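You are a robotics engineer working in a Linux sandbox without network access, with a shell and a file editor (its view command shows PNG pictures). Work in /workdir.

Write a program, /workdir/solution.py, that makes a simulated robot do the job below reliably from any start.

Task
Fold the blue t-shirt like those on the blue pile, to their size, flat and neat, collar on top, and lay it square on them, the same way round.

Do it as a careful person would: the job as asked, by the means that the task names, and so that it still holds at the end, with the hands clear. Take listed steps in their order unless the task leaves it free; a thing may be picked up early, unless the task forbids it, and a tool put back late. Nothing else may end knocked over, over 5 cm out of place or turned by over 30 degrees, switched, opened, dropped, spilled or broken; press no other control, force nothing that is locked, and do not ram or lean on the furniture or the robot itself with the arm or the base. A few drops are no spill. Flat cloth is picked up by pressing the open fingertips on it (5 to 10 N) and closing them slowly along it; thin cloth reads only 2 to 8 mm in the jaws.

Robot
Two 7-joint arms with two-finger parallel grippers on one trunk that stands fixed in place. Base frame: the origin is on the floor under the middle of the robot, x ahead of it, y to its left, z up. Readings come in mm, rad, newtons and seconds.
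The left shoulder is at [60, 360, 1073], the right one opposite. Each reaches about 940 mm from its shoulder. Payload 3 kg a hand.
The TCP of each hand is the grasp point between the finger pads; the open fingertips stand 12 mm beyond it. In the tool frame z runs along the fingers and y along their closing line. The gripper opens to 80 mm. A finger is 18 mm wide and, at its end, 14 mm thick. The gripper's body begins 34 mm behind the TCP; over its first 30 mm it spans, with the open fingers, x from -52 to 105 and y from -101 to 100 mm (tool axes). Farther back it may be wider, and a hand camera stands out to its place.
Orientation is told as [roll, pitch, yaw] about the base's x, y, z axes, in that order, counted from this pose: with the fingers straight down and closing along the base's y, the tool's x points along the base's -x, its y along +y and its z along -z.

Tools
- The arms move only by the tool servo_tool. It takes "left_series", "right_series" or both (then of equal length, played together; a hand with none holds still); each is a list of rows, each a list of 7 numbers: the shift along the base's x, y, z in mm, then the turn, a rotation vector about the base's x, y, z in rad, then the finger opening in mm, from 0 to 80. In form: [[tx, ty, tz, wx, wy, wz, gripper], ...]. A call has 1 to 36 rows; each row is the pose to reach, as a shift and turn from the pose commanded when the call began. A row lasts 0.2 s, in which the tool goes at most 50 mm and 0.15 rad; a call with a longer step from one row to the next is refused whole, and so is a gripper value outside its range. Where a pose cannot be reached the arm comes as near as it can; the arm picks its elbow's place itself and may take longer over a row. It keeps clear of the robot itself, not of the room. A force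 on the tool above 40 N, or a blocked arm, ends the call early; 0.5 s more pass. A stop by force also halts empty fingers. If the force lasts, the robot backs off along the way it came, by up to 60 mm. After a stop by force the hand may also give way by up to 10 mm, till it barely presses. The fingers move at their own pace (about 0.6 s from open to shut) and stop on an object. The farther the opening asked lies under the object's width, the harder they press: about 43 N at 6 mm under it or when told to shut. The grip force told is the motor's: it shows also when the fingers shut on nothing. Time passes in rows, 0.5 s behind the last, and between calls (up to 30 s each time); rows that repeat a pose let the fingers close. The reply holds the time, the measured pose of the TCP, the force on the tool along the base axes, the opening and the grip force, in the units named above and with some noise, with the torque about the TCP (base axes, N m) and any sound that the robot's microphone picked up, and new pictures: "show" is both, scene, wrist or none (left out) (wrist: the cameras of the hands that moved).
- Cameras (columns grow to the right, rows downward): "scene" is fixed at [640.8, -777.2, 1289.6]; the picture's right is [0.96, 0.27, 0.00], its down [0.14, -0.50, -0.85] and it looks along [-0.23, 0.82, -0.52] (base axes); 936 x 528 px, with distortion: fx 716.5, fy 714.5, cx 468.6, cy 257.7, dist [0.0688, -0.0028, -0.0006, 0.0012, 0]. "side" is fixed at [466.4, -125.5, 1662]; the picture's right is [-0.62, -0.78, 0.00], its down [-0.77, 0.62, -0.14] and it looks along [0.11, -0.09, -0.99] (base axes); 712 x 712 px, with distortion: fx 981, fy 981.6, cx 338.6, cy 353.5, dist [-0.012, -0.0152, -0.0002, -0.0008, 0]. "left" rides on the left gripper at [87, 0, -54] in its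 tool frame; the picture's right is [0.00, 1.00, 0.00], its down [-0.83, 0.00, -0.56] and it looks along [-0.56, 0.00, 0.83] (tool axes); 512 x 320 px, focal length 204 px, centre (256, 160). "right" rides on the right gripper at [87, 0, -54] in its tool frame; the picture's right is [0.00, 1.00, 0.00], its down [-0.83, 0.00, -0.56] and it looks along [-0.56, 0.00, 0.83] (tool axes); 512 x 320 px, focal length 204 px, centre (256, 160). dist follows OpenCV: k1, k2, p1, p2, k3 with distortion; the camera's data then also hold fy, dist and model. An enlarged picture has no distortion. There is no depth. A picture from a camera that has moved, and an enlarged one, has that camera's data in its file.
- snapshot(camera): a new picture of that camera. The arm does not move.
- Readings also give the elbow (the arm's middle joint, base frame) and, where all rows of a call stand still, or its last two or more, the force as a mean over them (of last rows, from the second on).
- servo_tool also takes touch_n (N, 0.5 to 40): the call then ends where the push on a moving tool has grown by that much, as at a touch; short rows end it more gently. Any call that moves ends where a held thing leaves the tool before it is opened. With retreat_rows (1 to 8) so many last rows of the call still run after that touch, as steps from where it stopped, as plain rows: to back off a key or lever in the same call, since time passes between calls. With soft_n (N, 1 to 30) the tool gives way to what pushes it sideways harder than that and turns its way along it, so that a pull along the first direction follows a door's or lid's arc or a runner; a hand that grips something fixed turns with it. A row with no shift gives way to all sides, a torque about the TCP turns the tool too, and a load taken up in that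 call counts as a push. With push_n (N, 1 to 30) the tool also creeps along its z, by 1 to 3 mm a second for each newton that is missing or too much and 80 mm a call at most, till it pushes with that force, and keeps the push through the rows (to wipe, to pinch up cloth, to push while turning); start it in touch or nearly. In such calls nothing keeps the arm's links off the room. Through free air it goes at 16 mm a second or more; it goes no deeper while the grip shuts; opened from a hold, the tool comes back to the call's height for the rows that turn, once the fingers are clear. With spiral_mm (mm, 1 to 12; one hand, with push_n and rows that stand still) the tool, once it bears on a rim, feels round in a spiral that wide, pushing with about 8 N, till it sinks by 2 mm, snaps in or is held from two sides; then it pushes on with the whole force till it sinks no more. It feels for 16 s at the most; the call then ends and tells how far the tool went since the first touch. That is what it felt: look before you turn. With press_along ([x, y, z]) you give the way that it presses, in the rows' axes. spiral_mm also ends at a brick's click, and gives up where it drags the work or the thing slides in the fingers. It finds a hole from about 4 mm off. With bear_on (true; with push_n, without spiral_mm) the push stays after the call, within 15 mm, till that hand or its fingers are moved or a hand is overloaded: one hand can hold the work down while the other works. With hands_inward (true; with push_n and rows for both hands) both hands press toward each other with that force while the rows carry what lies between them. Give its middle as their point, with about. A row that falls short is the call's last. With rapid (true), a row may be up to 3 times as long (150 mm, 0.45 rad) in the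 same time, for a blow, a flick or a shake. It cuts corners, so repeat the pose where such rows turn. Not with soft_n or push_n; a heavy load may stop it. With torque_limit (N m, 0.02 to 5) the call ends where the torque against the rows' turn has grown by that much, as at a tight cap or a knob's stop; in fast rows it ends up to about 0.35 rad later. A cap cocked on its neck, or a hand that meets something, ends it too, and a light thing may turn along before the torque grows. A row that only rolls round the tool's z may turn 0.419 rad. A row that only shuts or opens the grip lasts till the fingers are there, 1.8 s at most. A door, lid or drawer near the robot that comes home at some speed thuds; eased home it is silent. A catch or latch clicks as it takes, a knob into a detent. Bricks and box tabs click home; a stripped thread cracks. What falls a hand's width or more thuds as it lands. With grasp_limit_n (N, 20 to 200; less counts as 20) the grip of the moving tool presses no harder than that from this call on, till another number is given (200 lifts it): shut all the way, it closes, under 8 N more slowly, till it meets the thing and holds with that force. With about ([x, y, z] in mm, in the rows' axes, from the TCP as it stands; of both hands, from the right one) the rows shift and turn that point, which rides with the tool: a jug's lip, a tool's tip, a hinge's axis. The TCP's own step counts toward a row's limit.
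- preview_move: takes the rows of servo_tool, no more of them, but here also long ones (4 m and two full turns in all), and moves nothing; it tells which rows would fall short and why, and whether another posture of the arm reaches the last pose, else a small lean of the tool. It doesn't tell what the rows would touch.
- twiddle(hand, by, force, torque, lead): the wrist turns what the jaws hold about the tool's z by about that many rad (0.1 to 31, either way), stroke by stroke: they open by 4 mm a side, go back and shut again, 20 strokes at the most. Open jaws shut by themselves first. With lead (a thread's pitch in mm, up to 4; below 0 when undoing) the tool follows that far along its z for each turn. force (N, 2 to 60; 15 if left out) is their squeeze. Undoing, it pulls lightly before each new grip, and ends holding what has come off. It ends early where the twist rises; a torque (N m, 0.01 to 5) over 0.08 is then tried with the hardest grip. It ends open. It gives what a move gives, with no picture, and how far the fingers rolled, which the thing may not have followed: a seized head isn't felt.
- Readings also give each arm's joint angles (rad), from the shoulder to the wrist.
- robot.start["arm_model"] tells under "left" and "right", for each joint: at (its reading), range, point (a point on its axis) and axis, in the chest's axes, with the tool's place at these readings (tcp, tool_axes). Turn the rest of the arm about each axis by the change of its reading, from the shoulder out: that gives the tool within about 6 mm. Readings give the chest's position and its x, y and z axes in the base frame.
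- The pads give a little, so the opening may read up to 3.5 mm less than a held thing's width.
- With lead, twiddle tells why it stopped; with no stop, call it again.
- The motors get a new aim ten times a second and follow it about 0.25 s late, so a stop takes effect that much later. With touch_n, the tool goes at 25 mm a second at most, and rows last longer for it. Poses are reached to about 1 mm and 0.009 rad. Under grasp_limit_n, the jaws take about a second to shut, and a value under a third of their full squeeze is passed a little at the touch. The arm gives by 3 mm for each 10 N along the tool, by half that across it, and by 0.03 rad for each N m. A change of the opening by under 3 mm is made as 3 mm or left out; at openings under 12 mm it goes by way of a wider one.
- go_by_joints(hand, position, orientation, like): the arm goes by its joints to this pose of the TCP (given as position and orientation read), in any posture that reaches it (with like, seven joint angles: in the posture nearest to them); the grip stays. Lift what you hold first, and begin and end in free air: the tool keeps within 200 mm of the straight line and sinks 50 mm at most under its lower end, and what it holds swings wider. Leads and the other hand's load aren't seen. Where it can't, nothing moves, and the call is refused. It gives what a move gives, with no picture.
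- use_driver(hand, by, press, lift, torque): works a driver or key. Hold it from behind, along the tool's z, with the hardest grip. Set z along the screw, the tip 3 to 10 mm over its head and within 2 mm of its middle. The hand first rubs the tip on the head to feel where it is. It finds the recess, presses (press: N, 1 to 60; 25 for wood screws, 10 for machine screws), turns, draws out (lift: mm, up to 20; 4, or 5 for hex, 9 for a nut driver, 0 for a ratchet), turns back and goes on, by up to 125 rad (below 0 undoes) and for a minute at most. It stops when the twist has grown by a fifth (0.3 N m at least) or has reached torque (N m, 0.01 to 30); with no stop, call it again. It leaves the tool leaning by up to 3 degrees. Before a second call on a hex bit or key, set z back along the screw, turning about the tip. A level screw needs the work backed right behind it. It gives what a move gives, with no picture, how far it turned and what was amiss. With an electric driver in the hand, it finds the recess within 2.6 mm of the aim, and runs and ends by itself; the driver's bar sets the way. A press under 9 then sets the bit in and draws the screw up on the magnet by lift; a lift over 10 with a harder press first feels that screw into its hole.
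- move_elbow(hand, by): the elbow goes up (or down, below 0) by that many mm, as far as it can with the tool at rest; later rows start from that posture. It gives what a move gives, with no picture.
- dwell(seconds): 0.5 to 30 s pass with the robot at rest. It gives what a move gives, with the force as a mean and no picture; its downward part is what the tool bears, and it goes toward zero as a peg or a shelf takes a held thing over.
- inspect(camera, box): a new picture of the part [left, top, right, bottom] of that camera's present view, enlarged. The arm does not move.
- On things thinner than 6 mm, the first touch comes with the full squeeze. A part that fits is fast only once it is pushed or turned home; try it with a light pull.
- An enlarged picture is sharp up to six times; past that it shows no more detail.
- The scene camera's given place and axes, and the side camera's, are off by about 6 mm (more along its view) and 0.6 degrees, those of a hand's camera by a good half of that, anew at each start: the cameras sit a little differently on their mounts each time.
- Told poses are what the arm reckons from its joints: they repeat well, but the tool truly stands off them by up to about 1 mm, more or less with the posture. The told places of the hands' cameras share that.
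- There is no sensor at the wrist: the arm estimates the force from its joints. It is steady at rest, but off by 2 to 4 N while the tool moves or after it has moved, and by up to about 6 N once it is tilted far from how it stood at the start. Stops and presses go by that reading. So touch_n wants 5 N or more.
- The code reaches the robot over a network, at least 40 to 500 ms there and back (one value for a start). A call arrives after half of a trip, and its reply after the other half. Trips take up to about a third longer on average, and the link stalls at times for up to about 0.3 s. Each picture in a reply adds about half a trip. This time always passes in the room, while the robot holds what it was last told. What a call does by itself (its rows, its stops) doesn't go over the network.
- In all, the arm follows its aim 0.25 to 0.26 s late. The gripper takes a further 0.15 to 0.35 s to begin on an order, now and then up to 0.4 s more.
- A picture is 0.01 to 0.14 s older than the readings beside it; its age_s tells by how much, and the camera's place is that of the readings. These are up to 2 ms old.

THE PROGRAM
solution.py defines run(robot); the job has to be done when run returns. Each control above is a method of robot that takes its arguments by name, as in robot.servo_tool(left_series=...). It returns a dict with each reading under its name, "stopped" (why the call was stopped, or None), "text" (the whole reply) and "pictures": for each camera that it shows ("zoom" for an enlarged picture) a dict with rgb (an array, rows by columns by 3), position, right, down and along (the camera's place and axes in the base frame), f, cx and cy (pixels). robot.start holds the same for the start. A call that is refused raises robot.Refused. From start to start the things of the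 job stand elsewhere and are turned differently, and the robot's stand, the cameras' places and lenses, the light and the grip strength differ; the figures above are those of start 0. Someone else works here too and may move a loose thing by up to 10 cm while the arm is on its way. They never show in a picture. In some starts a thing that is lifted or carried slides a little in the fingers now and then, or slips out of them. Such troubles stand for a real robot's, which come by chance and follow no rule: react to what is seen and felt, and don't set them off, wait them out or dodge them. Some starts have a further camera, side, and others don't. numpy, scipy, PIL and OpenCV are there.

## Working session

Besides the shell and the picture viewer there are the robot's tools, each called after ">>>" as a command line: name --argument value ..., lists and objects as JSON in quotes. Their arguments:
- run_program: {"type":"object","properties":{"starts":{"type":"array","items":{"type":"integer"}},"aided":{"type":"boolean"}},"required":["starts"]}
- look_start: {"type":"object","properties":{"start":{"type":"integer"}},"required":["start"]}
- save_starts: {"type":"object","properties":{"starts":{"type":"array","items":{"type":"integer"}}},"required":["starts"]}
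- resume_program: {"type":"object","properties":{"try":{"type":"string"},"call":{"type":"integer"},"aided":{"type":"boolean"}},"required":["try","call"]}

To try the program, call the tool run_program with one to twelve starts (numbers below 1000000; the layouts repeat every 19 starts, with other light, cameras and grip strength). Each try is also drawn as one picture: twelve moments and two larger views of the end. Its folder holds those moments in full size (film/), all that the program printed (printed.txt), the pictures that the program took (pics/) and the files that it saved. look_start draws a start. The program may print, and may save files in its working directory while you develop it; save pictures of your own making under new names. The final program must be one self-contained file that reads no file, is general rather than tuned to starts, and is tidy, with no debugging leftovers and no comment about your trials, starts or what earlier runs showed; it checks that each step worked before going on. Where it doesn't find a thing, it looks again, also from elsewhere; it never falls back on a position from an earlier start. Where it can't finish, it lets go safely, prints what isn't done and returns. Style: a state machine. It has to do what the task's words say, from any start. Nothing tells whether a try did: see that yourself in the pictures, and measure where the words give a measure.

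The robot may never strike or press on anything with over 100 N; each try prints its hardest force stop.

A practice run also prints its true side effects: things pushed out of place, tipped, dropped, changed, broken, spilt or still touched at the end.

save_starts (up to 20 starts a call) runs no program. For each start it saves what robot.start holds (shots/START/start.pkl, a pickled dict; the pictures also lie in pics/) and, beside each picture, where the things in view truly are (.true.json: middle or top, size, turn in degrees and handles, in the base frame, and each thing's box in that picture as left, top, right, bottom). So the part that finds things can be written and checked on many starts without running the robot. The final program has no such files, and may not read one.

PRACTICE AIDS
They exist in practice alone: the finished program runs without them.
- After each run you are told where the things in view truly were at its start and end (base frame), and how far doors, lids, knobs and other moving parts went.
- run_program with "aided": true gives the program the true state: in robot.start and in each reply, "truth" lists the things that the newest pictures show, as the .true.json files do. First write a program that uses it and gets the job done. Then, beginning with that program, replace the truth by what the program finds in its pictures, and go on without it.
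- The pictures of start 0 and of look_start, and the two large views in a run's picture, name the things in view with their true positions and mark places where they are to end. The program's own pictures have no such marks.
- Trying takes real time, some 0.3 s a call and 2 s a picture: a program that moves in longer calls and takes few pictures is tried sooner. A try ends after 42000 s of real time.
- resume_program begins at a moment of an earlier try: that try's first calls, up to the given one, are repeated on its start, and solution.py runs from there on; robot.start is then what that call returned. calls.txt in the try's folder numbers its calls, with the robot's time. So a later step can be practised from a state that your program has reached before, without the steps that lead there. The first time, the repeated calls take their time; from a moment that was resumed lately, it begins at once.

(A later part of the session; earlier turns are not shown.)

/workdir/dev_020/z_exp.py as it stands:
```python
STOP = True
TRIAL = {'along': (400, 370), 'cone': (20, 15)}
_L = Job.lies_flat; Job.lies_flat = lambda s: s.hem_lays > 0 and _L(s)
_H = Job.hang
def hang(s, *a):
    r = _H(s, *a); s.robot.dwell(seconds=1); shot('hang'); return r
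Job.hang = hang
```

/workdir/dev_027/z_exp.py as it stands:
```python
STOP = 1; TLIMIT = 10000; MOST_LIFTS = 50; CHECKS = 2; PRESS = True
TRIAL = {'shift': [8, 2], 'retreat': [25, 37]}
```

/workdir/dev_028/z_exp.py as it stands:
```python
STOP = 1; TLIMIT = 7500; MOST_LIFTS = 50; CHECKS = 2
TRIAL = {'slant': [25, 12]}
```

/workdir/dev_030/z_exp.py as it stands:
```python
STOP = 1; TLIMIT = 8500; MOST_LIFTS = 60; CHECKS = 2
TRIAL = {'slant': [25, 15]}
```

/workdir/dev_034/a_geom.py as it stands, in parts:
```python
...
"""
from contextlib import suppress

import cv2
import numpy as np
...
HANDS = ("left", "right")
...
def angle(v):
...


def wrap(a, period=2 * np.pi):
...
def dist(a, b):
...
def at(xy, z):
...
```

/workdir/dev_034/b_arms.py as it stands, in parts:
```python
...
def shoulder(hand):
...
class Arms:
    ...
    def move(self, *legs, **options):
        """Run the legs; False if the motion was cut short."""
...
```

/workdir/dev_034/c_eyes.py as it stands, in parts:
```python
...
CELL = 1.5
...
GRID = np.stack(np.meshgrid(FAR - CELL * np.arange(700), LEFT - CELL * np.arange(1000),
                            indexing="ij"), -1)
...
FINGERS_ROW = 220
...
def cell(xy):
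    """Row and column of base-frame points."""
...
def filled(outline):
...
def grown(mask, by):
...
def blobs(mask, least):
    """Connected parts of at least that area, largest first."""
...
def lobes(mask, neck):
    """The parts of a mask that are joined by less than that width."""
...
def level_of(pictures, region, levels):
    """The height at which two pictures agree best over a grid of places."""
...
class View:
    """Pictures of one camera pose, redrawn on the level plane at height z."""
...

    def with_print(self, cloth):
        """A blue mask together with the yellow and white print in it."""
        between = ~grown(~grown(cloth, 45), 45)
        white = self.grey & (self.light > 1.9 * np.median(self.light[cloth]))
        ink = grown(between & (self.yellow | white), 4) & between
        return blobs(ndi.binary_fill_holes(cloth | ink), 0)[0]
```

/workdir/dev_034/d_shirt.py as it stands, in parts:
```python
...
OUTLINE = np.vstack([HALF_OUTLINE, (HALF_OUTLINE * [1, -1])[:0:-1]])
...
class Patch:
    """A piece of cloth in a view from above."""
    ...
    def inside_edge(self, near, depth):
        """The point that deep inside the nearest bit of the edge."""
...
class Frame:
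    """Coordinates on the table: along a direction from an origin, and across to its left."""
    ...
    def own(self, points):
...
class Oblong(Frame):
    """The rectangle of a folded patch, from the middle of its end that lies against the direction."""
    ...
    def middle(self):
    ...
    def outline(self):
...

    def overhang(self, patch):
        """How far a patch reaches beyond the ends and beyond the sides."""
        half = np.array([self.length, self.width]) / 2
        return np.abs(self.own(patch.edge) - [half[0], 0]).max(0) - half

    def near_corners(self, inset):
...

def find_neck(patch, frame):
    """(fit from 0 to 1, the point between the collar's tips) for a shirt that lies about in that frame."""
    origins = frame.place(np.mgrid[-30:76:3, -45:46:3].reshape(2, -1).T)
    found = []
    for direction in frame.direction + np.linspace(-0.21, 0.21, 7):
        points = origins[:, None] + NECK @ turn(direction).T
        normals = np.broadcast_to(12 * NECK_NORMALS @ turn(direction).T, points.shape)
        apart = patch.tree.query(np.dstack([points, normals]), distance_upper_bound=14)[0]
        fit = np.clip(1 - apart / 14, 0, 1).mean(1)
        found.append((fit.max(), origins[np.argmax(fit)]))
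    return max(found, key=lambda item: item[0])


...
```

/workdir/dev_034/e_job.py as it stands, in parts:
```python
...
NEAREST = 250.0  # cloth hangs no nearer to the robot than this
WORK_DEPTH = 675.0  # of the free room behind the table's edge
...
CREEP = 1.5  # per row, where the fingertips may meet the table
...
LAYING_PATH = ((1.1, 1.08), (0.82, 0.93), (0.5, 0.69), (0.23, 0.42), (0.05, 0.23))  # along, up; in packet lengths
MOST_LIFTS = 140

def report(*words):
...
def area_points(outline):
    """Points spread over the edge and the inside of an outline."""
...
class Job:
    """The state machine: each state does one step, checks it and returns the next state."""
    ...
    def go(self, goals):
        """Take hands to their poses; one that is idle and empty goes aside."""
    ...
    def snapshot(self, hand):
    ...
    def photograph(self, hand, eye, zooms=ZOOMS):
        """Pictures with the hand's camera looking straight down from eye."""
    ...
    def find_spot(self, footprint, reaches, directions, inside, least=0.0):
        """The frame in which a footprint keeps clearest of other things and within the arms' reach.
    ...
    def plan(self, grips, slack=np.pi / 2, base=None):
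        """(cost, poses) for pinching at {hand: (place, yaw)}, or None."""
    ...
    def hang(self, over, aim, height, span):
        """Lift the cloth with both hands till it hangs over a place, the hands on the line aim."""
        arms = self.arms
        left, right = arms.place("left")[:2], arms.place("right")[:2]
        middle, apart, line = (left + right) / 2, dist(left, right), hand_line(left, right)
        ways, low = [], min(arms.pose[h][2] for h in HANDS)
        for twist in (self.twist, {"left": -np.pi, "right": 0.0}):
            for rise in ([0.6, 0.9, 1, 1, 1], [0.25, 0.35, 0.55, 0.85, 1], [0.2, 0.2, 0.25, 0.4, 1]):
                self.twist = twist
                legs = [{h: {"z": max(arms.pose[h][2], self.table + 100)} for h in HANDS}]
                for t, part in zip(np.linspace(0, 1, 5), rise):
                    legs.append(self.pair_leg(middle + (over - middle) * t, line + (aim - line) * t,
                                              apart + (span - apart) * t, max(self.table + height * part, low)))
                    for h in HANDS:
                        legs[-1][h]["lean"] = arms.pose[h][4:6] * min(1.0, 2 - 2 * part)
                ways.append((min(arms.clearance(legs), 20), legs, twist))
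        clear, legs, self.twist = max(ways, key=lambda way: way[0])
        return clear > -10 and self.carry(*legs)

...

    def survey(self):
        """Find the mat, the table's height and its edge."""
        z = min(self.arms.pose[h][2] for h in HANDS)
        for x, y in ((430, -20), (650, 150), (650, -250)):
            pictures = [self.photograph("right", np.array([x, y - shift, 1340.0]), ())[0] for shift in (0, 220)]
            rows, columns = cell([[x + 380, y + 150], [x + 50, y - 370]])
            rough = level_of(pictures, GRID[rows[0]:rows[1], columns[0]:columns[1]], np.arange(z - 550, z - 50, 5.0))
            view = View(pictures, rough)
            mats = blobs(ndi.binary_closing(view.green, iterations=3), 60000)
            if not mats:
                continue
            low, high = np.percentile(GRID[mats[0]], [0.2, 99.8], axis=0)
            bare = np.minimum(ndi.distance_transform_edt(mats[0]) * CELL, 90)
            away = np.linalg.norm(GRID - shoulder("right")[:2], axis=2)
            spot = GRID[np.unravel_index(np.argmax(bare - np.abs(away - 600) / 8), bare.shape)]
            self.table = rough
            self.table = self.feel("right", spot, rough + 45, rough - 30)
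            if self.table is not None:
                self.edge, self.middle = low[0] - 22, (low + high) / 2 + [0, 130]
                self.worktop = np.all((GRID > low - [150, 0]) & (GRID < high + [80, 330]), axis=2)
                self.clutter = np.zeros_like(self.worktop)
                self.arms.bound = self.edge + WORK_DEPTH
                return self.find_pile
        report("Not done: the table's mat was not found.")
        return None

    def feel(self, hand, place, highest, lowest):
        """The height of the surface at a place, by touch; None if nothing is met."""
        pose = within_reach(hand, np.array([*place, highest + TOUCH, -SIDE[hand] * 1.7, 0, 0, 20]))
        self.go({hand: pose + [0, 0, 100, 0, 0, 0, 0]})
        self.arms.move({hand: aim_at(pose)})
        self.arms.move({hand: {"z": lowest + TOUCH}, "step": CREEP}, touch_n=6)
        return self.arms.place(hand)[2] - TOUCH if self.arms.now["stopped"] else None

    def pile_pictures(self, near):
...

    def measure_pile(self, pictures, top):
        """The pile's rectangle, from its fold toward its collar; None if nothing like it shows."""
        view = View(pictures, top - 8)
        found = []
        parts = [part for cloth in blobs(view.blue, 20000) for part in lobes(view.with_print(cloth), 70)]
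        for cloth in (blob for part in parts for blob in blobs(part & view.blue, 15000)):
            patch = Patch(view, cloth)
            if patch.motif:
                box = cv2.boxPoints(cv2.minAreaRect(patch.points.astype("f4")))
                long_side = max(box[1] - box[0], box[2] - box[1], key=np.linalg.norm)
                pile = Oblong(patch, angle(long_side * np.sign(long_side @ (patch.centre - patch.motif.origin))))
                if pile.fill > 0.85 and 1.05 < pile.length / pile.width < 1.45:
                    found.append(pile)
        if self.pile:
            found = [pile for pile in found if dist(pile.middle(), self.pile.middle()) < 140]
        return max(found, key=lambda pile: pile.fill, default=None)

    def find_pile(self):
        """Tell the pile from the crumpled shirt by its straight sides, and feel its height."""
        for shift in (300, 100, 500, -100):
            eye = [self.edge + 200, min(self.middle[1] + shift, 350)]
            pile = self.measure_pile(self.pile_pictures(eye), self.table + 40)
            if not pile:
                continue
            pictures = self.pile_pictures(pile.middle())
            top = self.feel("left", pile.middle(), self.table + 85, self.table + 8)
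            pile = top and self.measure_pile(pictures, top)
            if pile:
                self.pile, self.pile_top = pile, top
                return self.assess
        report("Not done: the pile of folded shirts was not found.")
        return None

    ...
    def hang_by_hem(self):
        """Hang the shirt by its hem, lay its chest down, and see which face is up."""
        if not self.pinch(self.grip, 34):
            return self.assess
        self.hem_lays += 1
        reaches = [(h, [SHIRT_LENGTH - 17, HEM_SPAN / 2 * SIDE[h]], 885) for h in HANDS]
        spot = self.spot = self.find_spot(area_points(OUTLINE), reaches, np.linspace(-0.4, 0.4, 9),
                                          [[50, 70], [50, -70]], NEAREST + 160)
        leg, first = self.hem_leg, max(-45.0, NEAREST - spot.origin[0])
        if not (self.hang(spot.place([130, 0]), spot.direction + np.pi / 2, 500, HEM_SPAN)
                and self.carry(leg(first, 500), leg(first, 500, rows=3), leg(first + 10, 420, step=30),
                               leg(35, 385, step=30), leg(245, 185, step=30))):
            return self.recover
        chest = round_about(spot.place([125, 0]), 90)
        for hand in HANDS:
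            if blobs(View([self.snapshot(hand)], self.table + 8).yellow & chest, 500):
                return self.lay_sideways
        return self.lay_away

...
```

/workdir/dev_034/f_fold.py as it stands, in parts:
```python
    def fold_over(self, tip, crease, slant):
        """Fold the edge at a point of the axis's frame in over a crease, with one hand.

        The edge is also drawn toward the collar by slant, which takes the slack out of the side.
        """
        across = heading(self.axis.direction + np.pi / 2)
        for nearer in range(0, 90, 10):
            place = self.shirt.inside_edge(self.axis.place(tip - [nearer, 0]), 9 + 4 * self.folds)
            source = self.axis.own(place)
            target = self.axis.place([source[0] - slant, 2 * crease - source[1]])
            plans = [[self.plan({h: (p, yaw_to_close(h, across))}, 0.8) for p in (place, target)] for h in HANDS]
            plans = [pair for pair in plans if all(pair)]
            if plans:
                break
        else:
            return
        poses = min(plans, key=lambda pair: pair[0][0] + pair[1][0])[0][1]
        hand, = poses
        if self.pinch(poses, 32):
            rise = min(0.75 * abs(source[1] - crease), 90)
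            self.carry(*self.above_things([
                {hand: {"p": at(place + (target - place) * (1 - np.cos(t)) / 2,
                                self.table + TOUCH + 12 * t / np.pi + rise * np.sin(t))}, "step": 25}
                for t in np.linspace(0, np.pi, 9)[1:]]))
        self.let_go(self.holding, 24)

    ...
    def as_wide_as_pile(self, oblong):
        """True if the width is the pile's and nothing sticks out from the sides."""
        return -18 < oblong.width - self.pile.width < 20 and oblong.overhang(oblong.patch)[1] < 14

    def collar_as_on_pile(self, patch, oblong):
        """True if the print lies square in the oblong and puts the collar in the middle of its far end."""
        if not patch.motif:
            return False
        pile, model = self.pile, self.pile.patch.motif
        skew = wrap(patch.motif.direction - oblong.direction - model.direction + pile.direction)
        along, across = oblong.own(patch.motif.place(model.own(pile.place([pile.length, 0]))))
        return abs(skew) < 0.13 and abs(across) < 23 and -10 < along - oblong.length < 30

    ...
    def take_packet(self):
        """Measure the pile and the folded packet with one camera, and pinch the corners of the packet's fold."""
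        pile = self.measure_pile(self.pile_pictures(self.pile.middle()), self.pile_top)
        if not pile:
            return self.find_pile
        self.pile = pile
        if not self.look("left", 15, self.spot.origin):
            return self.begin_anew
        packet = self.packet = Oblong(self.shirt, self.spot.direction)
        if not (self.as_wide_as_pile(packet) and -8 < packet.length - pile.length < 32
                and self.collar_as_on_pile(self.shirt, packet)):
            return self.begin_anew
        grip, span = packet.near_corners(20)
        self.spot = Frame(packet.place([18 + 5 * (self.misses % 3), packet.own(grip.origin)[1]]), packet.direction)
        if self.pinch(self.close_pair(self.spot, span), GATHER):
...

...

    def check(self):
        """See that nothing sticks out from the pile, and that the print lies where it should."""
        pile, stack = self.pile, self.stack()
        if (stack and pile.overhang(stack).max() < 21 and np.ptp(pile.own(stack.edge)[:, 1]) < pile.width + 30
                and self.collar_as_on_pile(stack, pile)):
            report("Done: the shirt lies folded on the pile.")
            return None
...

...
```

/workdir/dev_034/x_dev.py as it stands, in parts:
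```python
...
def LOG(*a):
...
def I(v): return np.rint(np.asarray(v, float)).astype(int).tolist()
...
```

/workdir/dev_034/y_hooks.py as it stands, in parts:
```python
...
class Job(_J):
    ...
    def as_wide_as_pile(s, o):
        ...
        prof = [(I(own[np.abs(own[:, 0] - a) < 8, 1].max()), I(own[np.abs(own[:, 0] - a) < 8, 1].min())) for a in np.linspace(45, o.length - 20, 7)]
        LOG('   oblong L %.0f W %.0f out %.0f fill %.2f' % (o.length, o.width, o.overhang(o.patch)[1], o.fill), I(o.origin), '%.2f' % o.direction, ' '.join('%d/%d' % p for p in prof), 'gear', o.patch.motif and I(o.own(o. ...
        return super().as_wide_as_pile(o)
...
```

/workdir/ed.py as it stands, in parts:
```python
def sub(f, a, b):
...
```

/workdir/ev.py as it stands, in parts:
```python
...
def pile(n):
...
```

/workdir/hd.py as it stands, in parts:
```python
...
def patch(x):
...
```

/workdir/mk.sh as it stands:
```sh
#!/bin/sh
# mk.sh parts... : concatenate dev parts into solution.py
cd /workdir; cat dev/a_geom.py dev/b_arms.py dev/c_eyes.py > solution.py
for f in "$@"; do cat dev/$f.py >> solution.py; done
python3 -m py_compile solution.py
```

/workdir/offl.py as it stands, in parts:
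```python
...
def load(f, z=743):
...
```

View /workdir/v/a.jpg

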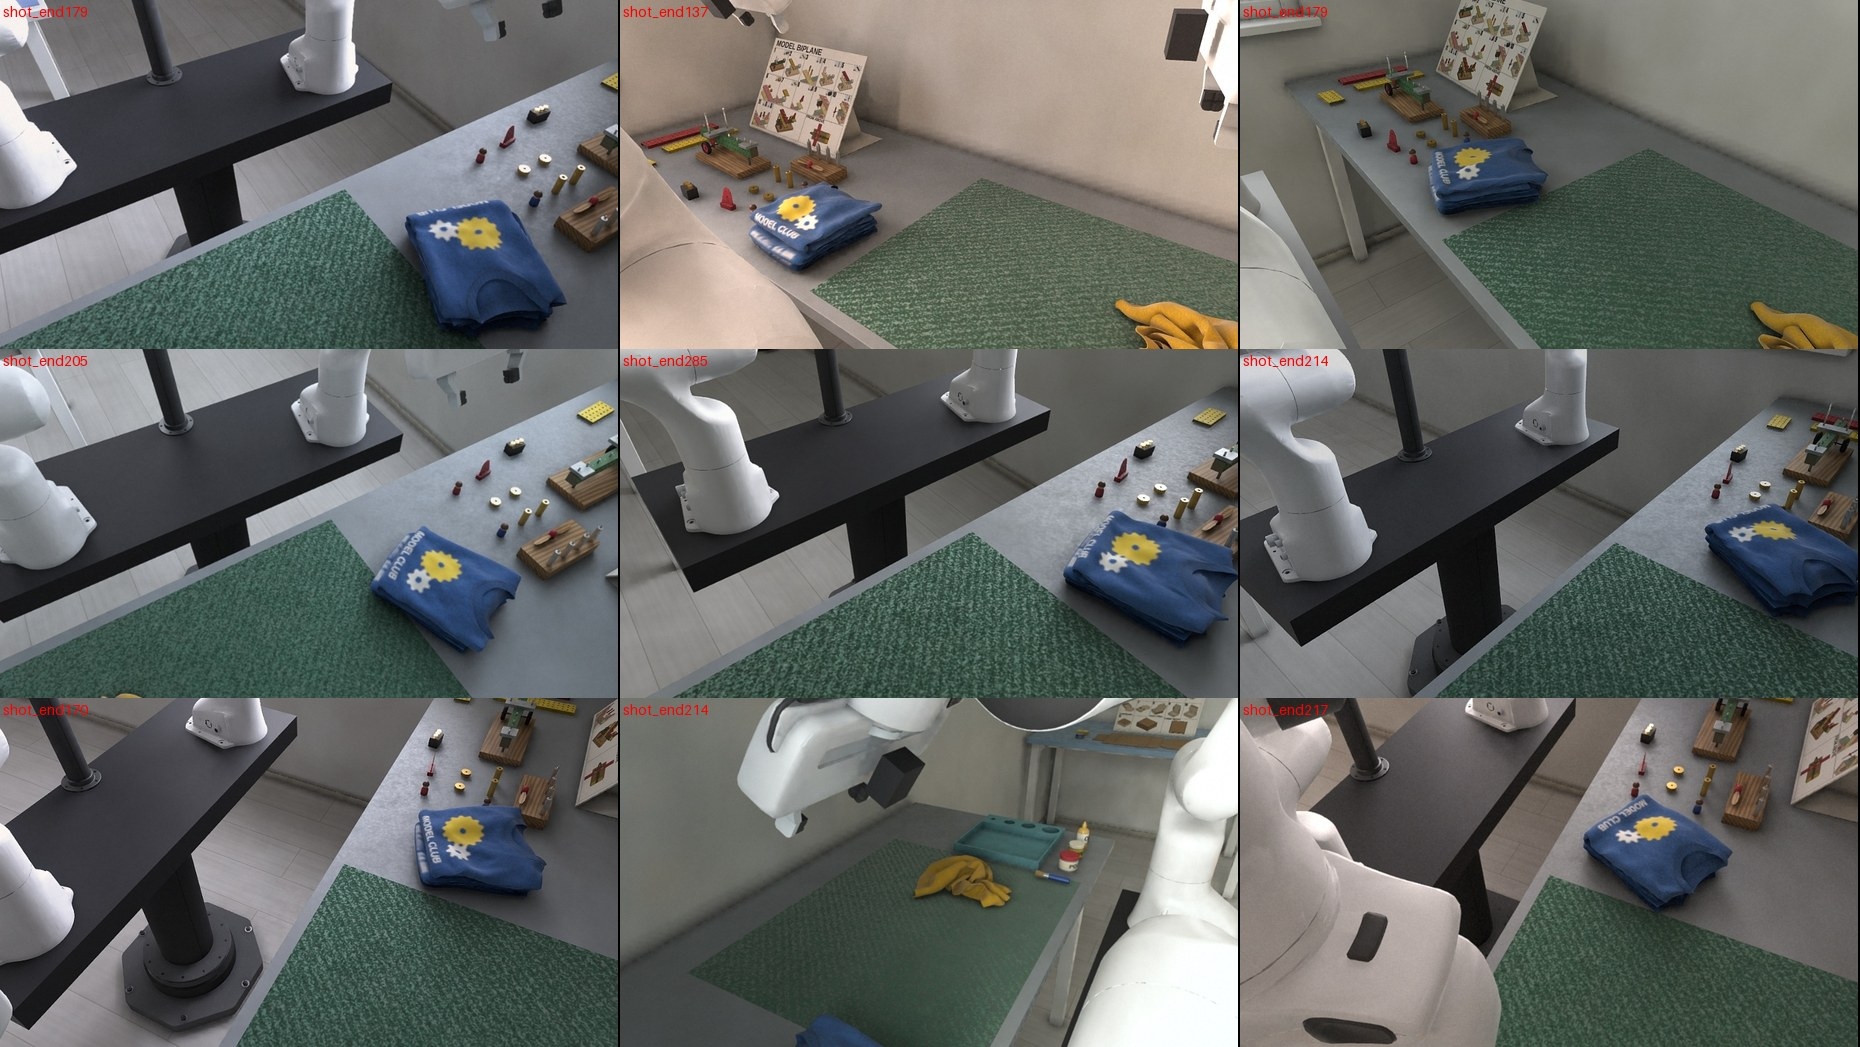

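```bash
cd /workdir && python3 - <<'E'
from ed import sub
s=open('dev/e_job.py').read()
a=s.index('    def survey(self):'); b=s.index('    def feel(self')
s=s[:a]+'''    def survey(self):
        """Find the mat, the table's height and its edge."""
        z = min(self.arms.pose[h][2] for h in HANDS)
        for x, y in ((430, -20), (370, 100), (480, -150), (650, 0)):
            pictures = [self.photograph("right", np.array([x, y - shift, 1340.0]), ())[0] for shift in (0, 220)]
            rows, columns = cell([[x + 380, y + 150], [x + 50, y - 370]])
            rough = level_of(pictures, GRID[rows[0]:rows[1], columns[0]:columns[1]], np.arange(z - 550, z - 50, 5.0))
            mat = View(pictures, rough).mat()
            if mat is None:
                continue
            bare = np.minimum(ndi.distance_transform_edt(mat) * CELL, 90)
            away = np.linalg.norm(GRID - shoulder("right")[:2], axis=2)
            spot = GRID[np.unravel_index(np.argmax(bare - np.abs(away - 600) / 8), bare.shape)]
            self.table = self.feel("right", spot, rough + 45, rough - 90)
            mat = self.table and View(pictures, self.table).mat()
            if mat is not None:
                low, high = np.percentile(GRID[mat], [0.2, 99.8], axis=0)
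                self.edge, self.middle = low[0] - 22, (low + high) / 2 + [0, 130]
                self.worktop = np.all((GRID > low - [150, 0]) & (GRID < high + [80, 330]), axis=2)
                self.clutter = np.zeros_like(self.worktop)
                self.arms.bound = self.edge + WORK_DEPTH
                return self.find_pile
        report("Not done: the table's mat was not found.")
        return None

'''+s[b:]
open('dev/e_job.py','w').write(s)
sub('c_eyes','''    def with_print(self, cloth):''','''    def mat(self):
        """The green mat, if it shows with its near edge; else None."""
        mats = blobs(ndi.binary_closing(self.green, iterations=3), 60000)
        return mats[0] if mats and GRID[mats[0], 0].min() > GRID[self.seen, 0].min() + 12 else None

    def with_print(self, cloth):''')
sub('e_job','''        spot = self.spot = self.find_spot(area_points(OUTLINE), reaches, np.linspace(-0.4, 0.4, 9),
                                          [[50, 70], [50, -70]], NEAREST + 160)
''','''        fingers = [[along, across] for along in range(300, 420, 20) for across in (183, -183)]
        spot = self.spot = self.find_spot(np.vstack([area_points(OUTLINE), fingers]), reaches,
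                                          np.linspace(-0.4, 0.4, 9), [[50, 70], [50, -70]], NEAREST + 160)
''')
sub('e_job','''            for rise in ([0.6, 0.9, 1, 1, 1], [0.25, 0.35, 0.55, 0.85, 1], [0.2, 0.2, 0.25, 0.4, 1]):
''','''            for rise in RISES if abs(aim - line) > 0.5 else RISES[1:]:
''')
sub('e_job','''        """Lift the cloth with both hands till it hangs over a place, the hands on the line aim."""
''','''        """Lift the cloth with both hands till it hangs over a place, the hands on the line aim.

        Cloth that need not turn is peeled off the table, so that it is not dragged along the pile.
        """
''')
sub('e_job','''MOST_LIFTS = 140''','''RISES = ((0.6, 0.9, 1, 1, 1), (0.25, 0.35, 0.55, 0.85, 1), (0.2, 0.2, 0.25, 0.4, 1))  # ways up, steepest first
MOST_LIFTS = 100''')
sub('f_fold','''        for nearer in range(0, 90, 10):
            place = self.shirt.inside_edge(self.axis.place(tip - [nearer, 0]), 9 + 4 * self.folds)
''','''        for nearer, deeper in sorted(product(range(0, 90, 10), (0, 7, 14)), key=lambda by: by[0] + 4 * by[1]):
            place = self.shirt.inside_edge(self.axis.place(tip - [nearer, 0]), 9 + 4 * self.folds + deeper)
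''')
sub('a_geom','from contextlib import suppress\n','from contextlib import suppress\nfrom itertools import product\n')
sub('f_fold','-8 < packet.length - pile.length < 32','-12 < packet.length - pile.length < 32')
E
cat > dev/z_sq.py <<'E'
def FIRST(job):
    def test():
        s = job; assert s.survey() and s.find_pile(); pile = s.pile; arms = s.arms
        def see():
            view = View(s.pile_pictures(pile.middle()), s.pile_top - 8)
            p = Patch(view, blobs(view.blue & grown(filled(pile.outline()), 90), 15000)[0]); m = pile.patch.motif
            LOG('   SEE', I(p.motif.place(m.own(pile.middle())) - pile.middle()), '%.2f' % wrap(p.motif.direction - m.direction), I(pile.overhang(p)), [(I(t['centre']), t['yaw']) for t in s.robot.snapshot(camera='left')['truth'] if t['name'].startswith('folded')])
            return p.motif.place(m.own(pile.middle())), wrap(p.motif.direction - m.direction)
        def slide(a, b, by, force):
            pose = s.plan({'left': (a, -1.7)}, base=s.pile_top)[1]['left']
            s.go({'left': np.r_[pose[:2], pose[2] + 110, pose[3:6], 80]}); arms.move({'left': {'z': pose[2] + 40}})
            arms.move({'left': {'z': pose[2] + 7}, 'step': 10}, {'left': {'z': pose[2] - 4}, 'step': CREEP}, touch_n=5)
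            ok = arms.move({'left': {}, 'rows': 4}, {'left': {'p': at(b, arms.pose['left'][2]), 'yaw': pose[3] + by}, 'rows': 15}, push_n=force)
            LOG('   slid', ok, I(b - a), by, arms.now['left_contact_force']); arms.move({'left': {'z': pose[2] + 110}})
        a, k = see(); force = 6 + 6 * (s.robot.seed % 2)
        slide(a, a + [20, -12], 0.2, force); a, k = see()
        slide(a, pile.middle(), -k, force); see()
    return test
E
./mk.sh d_shirt e_job f_fold x_dev y_hooks z_sq && echo ok
```

```text
ok
```

>>> run_program --starts '[149,96,142,147]' --aided true

```text
start 149: the program ran to its end; ended at 102 s after 45 calls; force stops 0; side effects: none; picture: runs/035_start149/film.png
truly, at the start (base frame, mm): blue t-shirt middle [583.0, -279.0, 762.0], its own corners (two of the hem, then the upper outer ends) [[536.0, -308.0, 743.0], [586.0, -272.0, 742.0], [624.0, -336.0, 741.0], [525.0, -170.0, 742.0]], the middle of its top edge [624.0, -238.0, 742.0], 22% lying open; folded blue t-shirt middle [534.0, -9.0, 771.0], turned -112.0 degrees; folded blue t-shirt middle [544.0, -5.0, 750.0], turned -115.0 degrees; wing strut middle [690.0, 175.0, 792.0], turned -90.0 degrees; blue pilot middle [578.0, 172.0, 758.0], turned -90.0 degrees; wing strut middle [690.0, 213.0, 792.0], turned -90.0 degrees; red pilot middle [438.0, 172.0, 758.0], turned -90.0 degrees; wooden propeller middle [644.0, 232.0, 768.0], turned -90.0 degrees; brass sleeve middle [578.0, 232.0, 762.0], turned -90.0 degrees; wing thumb nut middle [508.0, 222.0, 746.0], turned -90.0 degrees; wing strut middle [690.0, 251.0, 792.0], turned -90.0 degrees; strut block middle [668.0, 232.0, 755.0], turned -90.0 degrees; brass sleeve middle [578.0, 282.0, 762.0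], turned -90.0 degrees; yellow cloth middle [606.0, -667.0, 761.0], its own corners [[540.0, -606.0, 741.0], [494.0, -668.0, 761.0], [712.0, -744.0, 743.0], [651.0, -555.0, 743.0]], 24% lying open; wing strut middle [690.0, 289.0, 792.0], turned -90.0 degrees; red tail fin middle [428.0, 262.0, 768.0], turned -82.0 degrees
truly, at the end (base frame, mm): blue t-shirt middle [583.0, -279.0, 762.0], its own corners (two of the hem, then the upper outer ends) [[536.0, -308.0, 743.0], [586.0, -272.0, 742.0], [624.0, -336.0, 741.0], [525.0, -170.0, 742.0]], the middle of its top edge [624.0, -238.0, 742.0], 22% lying open; biplane fuselage middle [568.0, 477.0, 812.0], turned -90.0 degrees; yellow cloth middle [606.0, -667.0, 761.0], its own corners [[540.0, -606.0, 741.0], [494.0, -668.0, 761.0], [712.0, -744.0, 743.0], [651.0, -555.0, 743.0]], 24% lying open

start 96: the program ran to its end; ended at 121 s after 45 calls; force stops 0; side effects: none; picture: runs/035_start96/film.png
truly, at the start (base frame, mm): blue t-shirt middle [570.0, -127.0, 762.0], its own corners (two of the hem, then the upper outer ends) [[517.0, -144.0, 743.0], [575.0, -122.0, 742.0], [595.0, -193.0, 741.0], [542.0, -8.0, 741.0]], the middle of its top edge [620.0, -99.0, 742.0], 22% lying open; folded blue t-shirt middle [610.0, 153.0, 771.0], turned -74.0 degrees; yellow cloth middle [605.0, -517.0, 761.0], its own corners [[540.0, -456.0, 741.0], [494.0, -518.0, 761.0], [712.0, -594.0, 743.0], [651.0, -406.0, 743.0]], 24% lying open; folded blue t-shirt middle [620.0, 165.0, 750.0], turned -76.0 degrees; wing strut middle [690.0, 325.0, 792.0], turned -90.0 degrees; blue pilot middle [578.0, 322.0, 758.0], turned -90.0 degrees; wing strut middle [690.0, 363.0, 792.0],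 turned -90.0 degrees; red pilot middle [438.0, 322.0, 758.0], turned -90.0 degrees
truly, at the end (base frame, mm): blue t-shirt middle [570.0, -127.0, 762.0], its own corners (two of the hem, then the upper outer ends) [[517.0, -144.0, 743.0], [575.0, -122.0, 742.0], [595.0, -193.0, 741.0], [542.0, -8.0, 741.0]], the middle of its top edge [620.0, -99.0, 742.0], 22% lying open; black engine middle [403.0, 532.0, 757.0], turned -96.0 degrees; biplane fuselage middle [568.0, 627.0, 812.0], turned -90.0 degrees

start 142: the program ran to its end; ended at 88 s after 44 calls; force stops 0; side effects: none; picture: runs/035_start142/film.png
truly, at the start (base frame, mm): blue t-shirt middle [538.0, 11.0, 762.0], its own corners (two of the hem, then the upper outer ends) [[488.0, -14.0, 743.0], [542.0, 17.0, 742.0], [573.0, -50.0, 741.0], [490.0, 125.0, 742.0]], the middle of its top edge [583.0, 48.0, 742.0], 22% lying open; folded blue t-shirt middle [628.0, 299.0, 771.0], turned -63.0 degrees; yellow cloth middle [605.0, -317.0, 761.0], its own corners [[540.0, -256.0, 741.0], [494.0, -318.0, 761.0], [712.0, -394.0, 743.0], [651.0, -205.0, 743.0]], 24% lying open; folded blue t-shirt middle [635.0, 304.0, 750.0], turned -66.0 degrees; wing strut middle [690.0, 525.0, 792.0], turned -90.0 degrees; blue pilot middle [578.0, 522.0, 758.0], turned -90.0 degrees; wing strut middle [690.0, 563.0, 792.0], turned -90.0 degrees; wooden propeller middle [644.0, 582.0, 768.0], turned -90.0 degrees; brass sleeve middle [578.0, 582.0, 762.0], turned -90.0 degrees; wing thumb nut middle [508.0, 572.0, 746.0], turned -90.0 degrees; wing strut middle [690.0, 601.0, 792.0], turned -90.0 degrees; strut block middle [668.0, 582.0, 755.0], turned -90.0 degrees
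truly, at the end (base frame, mm): blue t-shirt middle [538.0, 11.0, 762.0], its own corners (two of the hem, then the upper outer ends) [[488.0, -14.0, 743.0], [542.0, 17.0, 742.0], [573.0, -50.0, 741.0], [490.0, 125.0, 742.0]], the middle of its top edge [583.0, 48.0, 742.0], 22% lying open; red tail fin middle [428.0, 612.0, 768.0], turned -82.0 degrees; red pilot middle [438.0, 522.0, 758.0], turned -90.0 degrees; wing thumb nut middle [508.0, 572.0, 746.0], turned -90.0 degrees; wing thumb nut middle [508.0, 632.0, 746.0], turned -90.0 degrees; brass sleeve middle [578.0, 582.0, 762.0], turned -90.0 degrees; brass sleeve middle [578.0, 632.0, 762.0], turned -90.0 degrees; black engine middle [403.0, 732.0, 757.0], turned -96.0 degrees; blue pilot middle [578.0, 522.0, 758.0], turned -90.0 degrees; wooden propeller middle [644.0, 582.0, 768.0], turned -90.0 degrees

start 147: the program ran to its end; ended at 96 s after 46 calls; force stops 0; side effects: none; picture: runs/035_start147/film.png
truly, at the start (base frame, mm): blue t-shirt middle [475.0, 61.0, 762.0], its own corners (two of the hem, then the upper outer ends) [[426.0, 36.0, 743.0], [479.0, 67.0, 742.0], [511.0, 1.0, 741.0], [426.0, 174.0, 741.0]], the middle of its top edge [519.0, 98.0, 742.0], 22% lying open; folded blue t-shirt middle [386.0, 326.0, 771.0], turned -98.0 degrees; folded blue t-shirt middle [396.0, 322.0, 750.0], turned -101.0 degrees; yellow cloth middle [505.0, -317.0, 761.0], its own corners [[440.0, -256.0, 741.0], [394.0, -318.0, 761.0], [612.0, -394.0, 743.0], [551.0, -205.0, 743.0]], 24% lying open; wing strut middle [590.0, 525.0, 792.0], turned -90.0 degrees; blue pilot middle [478.0, 522.0, 758.0], turned -90.0 degrees; wing strut middle [590.0, 563.0, 792.0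], turned -90.0 degrees; wooden propeller middle [544.0, 582.0, 768.0], turned -90.0 degrees; brass sleeve middle [478.0, 582.0, 762.0], turned -90.0 degrees; wing thumb nut middle [408.0, 572.0, 746.0], turned -90.0 degrees; wing strut middle [590.0, 601.0, 792.0], turned -90.0 degrees; strut block middle [568.0, 582.0, 755.0], turned -90.0 degrees; brass sleeve middle [478.0, 632.0, 762.0], turned -90.0 degrees; wing strut middle [590.0, 639.0, 792.0], turned -90.0 degrees
truly, at the end (base frame, mm): blue t-shirt middle [475.0, 61.0, 762.0], its own corners (two of the hem, then the upper outer ends) [[426.0, 36.0, 743.0], [479.0, 67.0, 742.0], [511.0, 1.0, 741.0], [426.0, 174.0, 741.0]], the middle of its top edge [519.0, 98.0, 742.0], 22% lying open; wing strut middle [590.0, 601.0, 792.0], turned -90.0 degrees; wooden propeller middle [544.0, 582.0, 768.0], turned -90.0 degrees; wing strut middle [590.0, 639.0, 792.0], turned -90.0 degrees; wing strut middle [590.0, 563.0, 792.0], turned -90.0 degrees; brass sleeve middle [478.0, 582.0, 762.0], turned -90.0 degrees; brass sleeve middle [478.0, 632.0, 762.0], turned -90.0 degrees; wing strut middle [590.0, 525.0, 792.0], turned -90.0 degrees; blue pilot middle [478.0, 522.0, 758.0], turned -90.0 degrees; wing thumb nut middle [408.0, 572.0, 746.0], turned -90.0 degrees; wing thumb nut middle [408.0, 632.0, 746.0], turned -90.0 degrees; red tail fin middle [328.0, 612.0, 768.0], turned -82.0 degrees; red pilot middle [338.0, 522.0, 758.0], turned -90.0 degrees; strut block middle [568.0, 582.0, 755.0], turned -90.0 degrees
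```

```bash
cd /workdir; for d in runs/035_*; do echo == $d; cut -c1-220 $d/log.txt; done
```

```text
== runs/035_start142
[0/0 #0] test
   pile ([629, 297], '-63.3', [183, 221], '0.92') top 779 table 739 edge 340
   pile ([628, 297], '-63.6', [182, 223], '0.92') top 778 table 739 edge 340
   SEE [0, -1] -0.00 [0, 2] [([628, 299, 771], -63.0), ([635, 304, 750], -66.0)]
   slid True [20, -12] 0.2 [-4.6, -0.3, 6.4]
   SEE [10, -7] 0.09 [9, 17] [([638, 293, 771], -58.0), ([643, 298, 750], -61.0)]
   slid True [-10, 7] -0.09122726594766295 [1.3, -0.4, 4.0]
   SEE [6, -3] 0.06 [6, 9] [([634, 297, 771], -60.0), ([640, 302, 750], -62.0)]
   truth [[488, -14, 743], [542, 17, 742], [573, -50, 741], [490, 125, 742], [583, 48, 742]] {'centre': [538.0, 11.0, 762.0], 'corners': [[428.0, -10.0, 755.0], [545.0, -84.0, 756.0], [643.0, 46.0, 750.0], [479.0, 125.0,
== runs/035_start147
[0/0 #0] test
   pile ([385, 326], '-98.1', [179, 219], '0.93') top 780 table 740 edge 240
   pile ([385, 326], '-98.2', [179, 219], '0.92') top 780 table 740 edge 240
   SEE [0, 0] 0.00 [0, 2] [([386, 326, 771], -98.0), ([396, 322, 750], -101.0)]
   slid True [20, -12] 0.2 [-2.3, 2.7, 7.7]
   move_elbow left [ 0.5 -1.3 -0.2  2.8 -0.4  1.1 -2.7]
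   SEE [10, -1] 0.03 [9, 4] [([396, 325, 771], -96.0), ([406, 322, 750], -99.0)]
   slid True [-10, 1] -0.0324711573298635 [3.4, 0.3, 4.9]
   SEE [3, 0] 0.03 [2, 4] [([389, 326, 771], -97.0), ([399, 323, 750], -99.0)]
   truth [[426, 36, 743], [479, 67, 742], [511, 1, 741], [426, 174, 741], [519, 98, 742]] {'centre': [475.0, 61.0, 762.0], 'corners': [[365.0, 39.0, 755.0], [483.0, -34.0, 756.0], [580.0, 97.0, 750.0], [415.0, 175.0, 745
== runs/035_start149
[0/0 #0] test
   pile ([537, -13], '-112.1', [181, 221], '0.93') top 778 table 738 edge 338
   pile ([536, -13], '-112.4', [181, 221], '0.92') top 779 table 738 edge 338
   SEE [0, 0] 0.00 [0, 1] [([534, -9, 771], -112.0), ([544, -5, 750], -115.0)]
   slid True [20, -12] 0.2 [-2.3, 1.5, 11.2]
   SEE [14, -12] 0.15 [22, 15] [([548, -21, 771], -104.0), ([557, -21, 750], -106.0)]
   slid True [-14, 12] -0.14994077336212763 [3.9, -4.1, 12.3]
   SEE [5, -1] 0.06 [6, 5] [([539, -11, 771], -109.0), ([548, -8, 750], -112.0)]
   truth [[536, -308, 743], [586, -272, 742], [624, -336, 741], [525, -170, 742], [624, -238, 742]] {'centre': [583.0, -279.0, 762.0], 'corners': [[476.0, -310.0, 755.0], [599.0, -373.0, 756.0], [685.0, -234.0, 750.0], [
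== runs/035_start96
[0/0 #0] test
   pile ([609, 151], '-73.6', [181, 221], '0.92') top 779 table 739 edge 336
   pile ([609, 151], '-73.7', [181, 221], '0.92') top 780 table 739 edge 336
   SEE [0, 0] -0.00 [1, 2] [([610, 153, 771], -74.0), ([620, 165, 750], -76.0)]
   slid True [20, -12] 0.2 [-0.7, 1.3, 6.5]
   SEE [10, -9] 0.10 [10, 17] [([620, 145, 771], -68.0), ([628, 153, 750], -71.0)]
   slid True [-10, 9] -0.09533399178525004 [-0.1, 1.2, 6.7]
   SEE [5, -5] 0.07 [5, 10] [([615, 149, 771], -70.0), ([623, 158, 750], -72.0)]
   truth [[517, -144, 743], [575, -122, 742], [595, -193, 741], [542, -8, 741], [620, -99, 742]] {'centre': [570.0, -127.0, 762.0], 'corners': [[458.0, -130.0, 755.0], [561.0, -222.0, 756.0], [680.0, -111.0, 750.0], [531
```

```bash
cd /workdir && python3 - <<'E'
from ed import sub
s=open('dev/e_job.py').read()
a=s.index('    def measure_pile(self'); b=s.index('    def find_pile(self')
s=s[:a]+'''    def measure_pile(self, pictures, top):
        """The pile's rectangle, from its fold toward its collar; None if nothing like it shows."""
        view = View(pictures, top - 8)
        parts = [part for cloth in blobs(view.blue, 20000) for part in lobes(view.with_print(cloth), 70)]
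        patches = [Patch(view, cloth) for part in parts for cloth in blobs(part & view.blue, 15000)]
        found = [as_pile(patch, self.pile) for patch in patches if patch.motif]
        return max(filter(None, found), key=lambda pile: pile.fill, default=None)

'''+s[b:]
open('dev/e_job.py','w').write(s)
sub('d_shirt','''def find_neck(patch, frame):''','''def as_pile(patch, known):
    """The rectangle of the top shirt, if a printed patch can be the pile; else None.

    Where a known pile has changed its outline, the top shirt has slid and is followed by its print.
    """
    box = cv2.boxPoints(cv2.minAreaRect(patch.points.astype("f4")))
    long_side = max(box[1] - box[0], box[2] - box[1], key=np.linalg.norm)
    pile = Oblong(patch, angle(long_side * np.sign(long_side @ (patch.centre - patch.motif.origin))))
    if not known:
        return pile if pile.fill > 0.85 and 1.05 < pile.length / pile.width < 1.45 else None
    if max(abs(pile.length - known.length), abs(pile.width - known.width)) > 8:
        top = known.by_print(patch)
        pile.origin, pile.direction, pile.length, pile.width = top.origin, top.direction, known.length, known.width
    return pile if dist(pile.middle(), known.middle()) < 140 else None


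def find_neck(patch, frame):''')
sub('d_shirt','''    def overhang(self, patch):
        """How far a patch reaches beyond the ends and beyond the sides."""
        half = np.array([self.length, self.width]) / 2
        return np.abs(self.own(patch.edge) - [half[0], 0]).max(0) - half
''','''    def overhang(self, points):
        """How far points reach beyond the ends and beyond the sides."""
        half = np.array([self.length, self.width]) / 2
        return np.abs(self.own(points) - [half[0], 0]).max(0) - half

    def by_print(self, patch):
        """Where this frame would be if its print lay on that of another patch."""
        mine, theirs = self.patch.motif, patch.motif
        return Frame(theirs.place(mine.own(self.origin)), self.direction + wrap(theirs.direction - mine.direction))
''')
sub('f_fold','oblong.overhang(oblong.patch)[1]','oblong.overhang(oblong.patch.edge)[1]')
sub('f_fold','''        pile, model = self.pile, self.pile.patch.motif
        skew = wrap(patch.motif.direction - oblong.direction - model.direction + pile.direction)
        along, across = oblong.own(patch.motif.place(model.own(pile.place([pile.length, 0]))))
''','''        chest = self.pile.by_print(patch)
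        skew = wrap(chest.direction - oblong.direction)
        along, across = oblong.own(chest.place([self.pile.length, 0]))
''')
sub('f_fold','''    def check(self):
        """See that nothing sticks out from the pile, and that the print lies where it should."""
        pile, stack = self.pile, self.stack()
        if (stack and pile.overhang(stack).max() < 21 and np.ptp(pile.own(stack.edge)[:, 1]) < pile.width + 30
                and self.collar_as_on_pile(stack, pile)):
''','''    def flush_with_pile(self, stack):
        """True if the shirt has added little to the pile's outline."""
        pile = self.pile
        added = np.vstack([pile.outline(), stack.edge[~grown(pile.patch.mask, 2)[cell(stack.edge)]]])
        return pile.overhang(added).max() < 21 and np.ptp(pile.own(added)[:, 1]) < pile.width + 30

    def check(self):
        """See that nothing sticks out from the pile, and that the print lies where it should."""
        stack = self.stack()
        if stack and self.flush_with_pile(stack) and self.collar_as_on_pile(stack, self.pile):
''')
sub('y_hooks','o.overhang(o.patch)[1]','o.overhang(o.patch.edge)[1]')
E
cat > /tmp/t.py <<'E'
exec(open('/workdir/offl.py').read())
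import json,pickle,os
def pic(f):
    j=json.load(open(f[:-4]+'.json')); im=cv2.imread(f)[...,::-1].copy(); j['rgb']=im if 'zoom' in f else im[:FINGERS_ROW]; return j
def groups(d):
    fs=sorted(glob.glob(d+'/pics/*.png')); return [[pic(g) for g in fs[i:i+3]] for i in range(len(fs)-2) if 'zoom' not in fs[i] and 'zoom' in fs[i+1]]
class R: start=pickle.load(open('/workdir/shots/0/start.pkl','rb'))
j=Job(R); G=groups('runs/034_start142'); j.pile=j.measure_pile(G[1],779); print(j.pile.middle(),j.pile.direction)
for g in G[13:]:
    p=j.measure_pile(g,779); print(p and (p.middle().round(),round(p.direction,3),round(p.length),round(p.width)))
v=View(G[13],771); p=j.measure_pile(G[13],779); im=v.rgb[...,::-1].copy(); cv2.polylines(im,[np.stack(cell(p.outline())[::-1],1)],True,(0,0,255)); cv2.imwrite('v/a.jpg',cv2.resize(im[200:480,60:360],None,fx=2,fy=2))
for s in (135,136,138,139,140,143,145,147,149,150):
    G=groups('runs/034_start%d'%s); j=Job(R); j.pile=j.measure_pile(G[1],779); j.pile=j.measure_pile(G[-3],779); j.pile_top=779; j.pile_pictures=lambda n:G[-1]; st=j.stack(); print(s,j.flush_with_pile(st),j.collar_as_on_pile(st,j.pile))
E
python3 /tmp/t.py; ./mk.sh d_shirt e_job f_fold x_dev y_hooks z_exp; timeout 500 python3 fake.py /tmp/syn 4 4 5 5 6 7 7 7 7 2>&1 | grep -E "Traceback|Error|REPORT|gap"; timeout 300 python3 fake.py runs/034_start135 4 5 6 7 8 9 10 11 11 12 12 12 2>&1 | grep -E "^\[|Traceback|Error|REPORT|gap" | head -40
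```

```text
[628.38392703 296.5867465 ] 0.4684376295907867
(array([655., 294.]), np.float64(0.697), 221, 182)
(array([657., 294.]), np.float64(0.7), 221, 182)
(array([656., 298.]), np.float64(0.705), 221, 182)
(array([657., 293.]), np.float64(0.701), 221, 182)
(array([656., 302.]), np.float64(0.709), 221, 182)
135 True True
136 True True
138 True True
139 True True
140 True True
143 True True
145 True True
147 True True
149 True True
150 False False
REPORT Not done: the shirt could not be spread, folded and laid on the pile.
[0/0 #0] survey
[4/19 #7] find_pile
[6/40 #19] assess
[7/44 #23] hang_by_corner
[7/44 #23] draw_out
[7/64 #29] take_tail
[8/67 #33] spread
[8/89 #40] assess
[9/94 #45] spread
[9/118 #53] assess
[10/124 #58] hang_by_hem
[11/147 #67] lay_away
[11/150 #68] assess
[13/156 #73] fold_sides
[14/189 #89] fold_sides
[15/223 #105] fold_sides
[16/257 #121] fold_sides
[17/257 #121] fold_in_half
[17/257 #121] begin_anew
[17/257 #121] assess
[18/258 #125] spread
[18/283 #133] assess
[19/289 #138] spread
[20/313 #146] assess
REPORT Not done: the shirt could not be spread, folded and laid on the pile.
```

View /workdir/v/a.jpg

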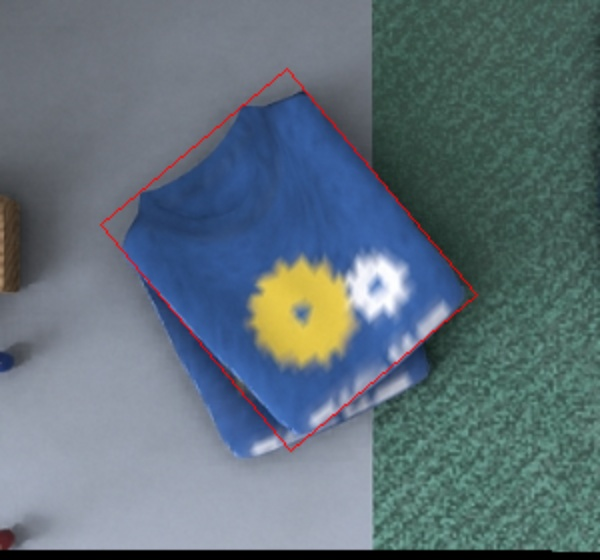

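```bash
cd /workdir; cat dev/z_exp.py; tail -3 solution.py
```

```text
STOP = 1; TLIMIT = 8500; MOST_LIFTS = 60; CHECKS = 2
        s.arms.move({'left': {'z': pose[2] + 45}}); s.arms.move({'left': {'z': pose[2] - 4}, 'step': 2}, touch_n=8); z = s.arms.pose['left'][2]
        s.arms.move({'left': {'z': pose[2] + 110}}); CUR['last'] = 'press'; s.stack(); LOG('   PRESS', a, I(z - TOUCH - s.pile_top)); s.robot.tr()
STOP = 1; TLIMIT = 8500; MOST_LIFTS = 60; CHECKS = 2
```

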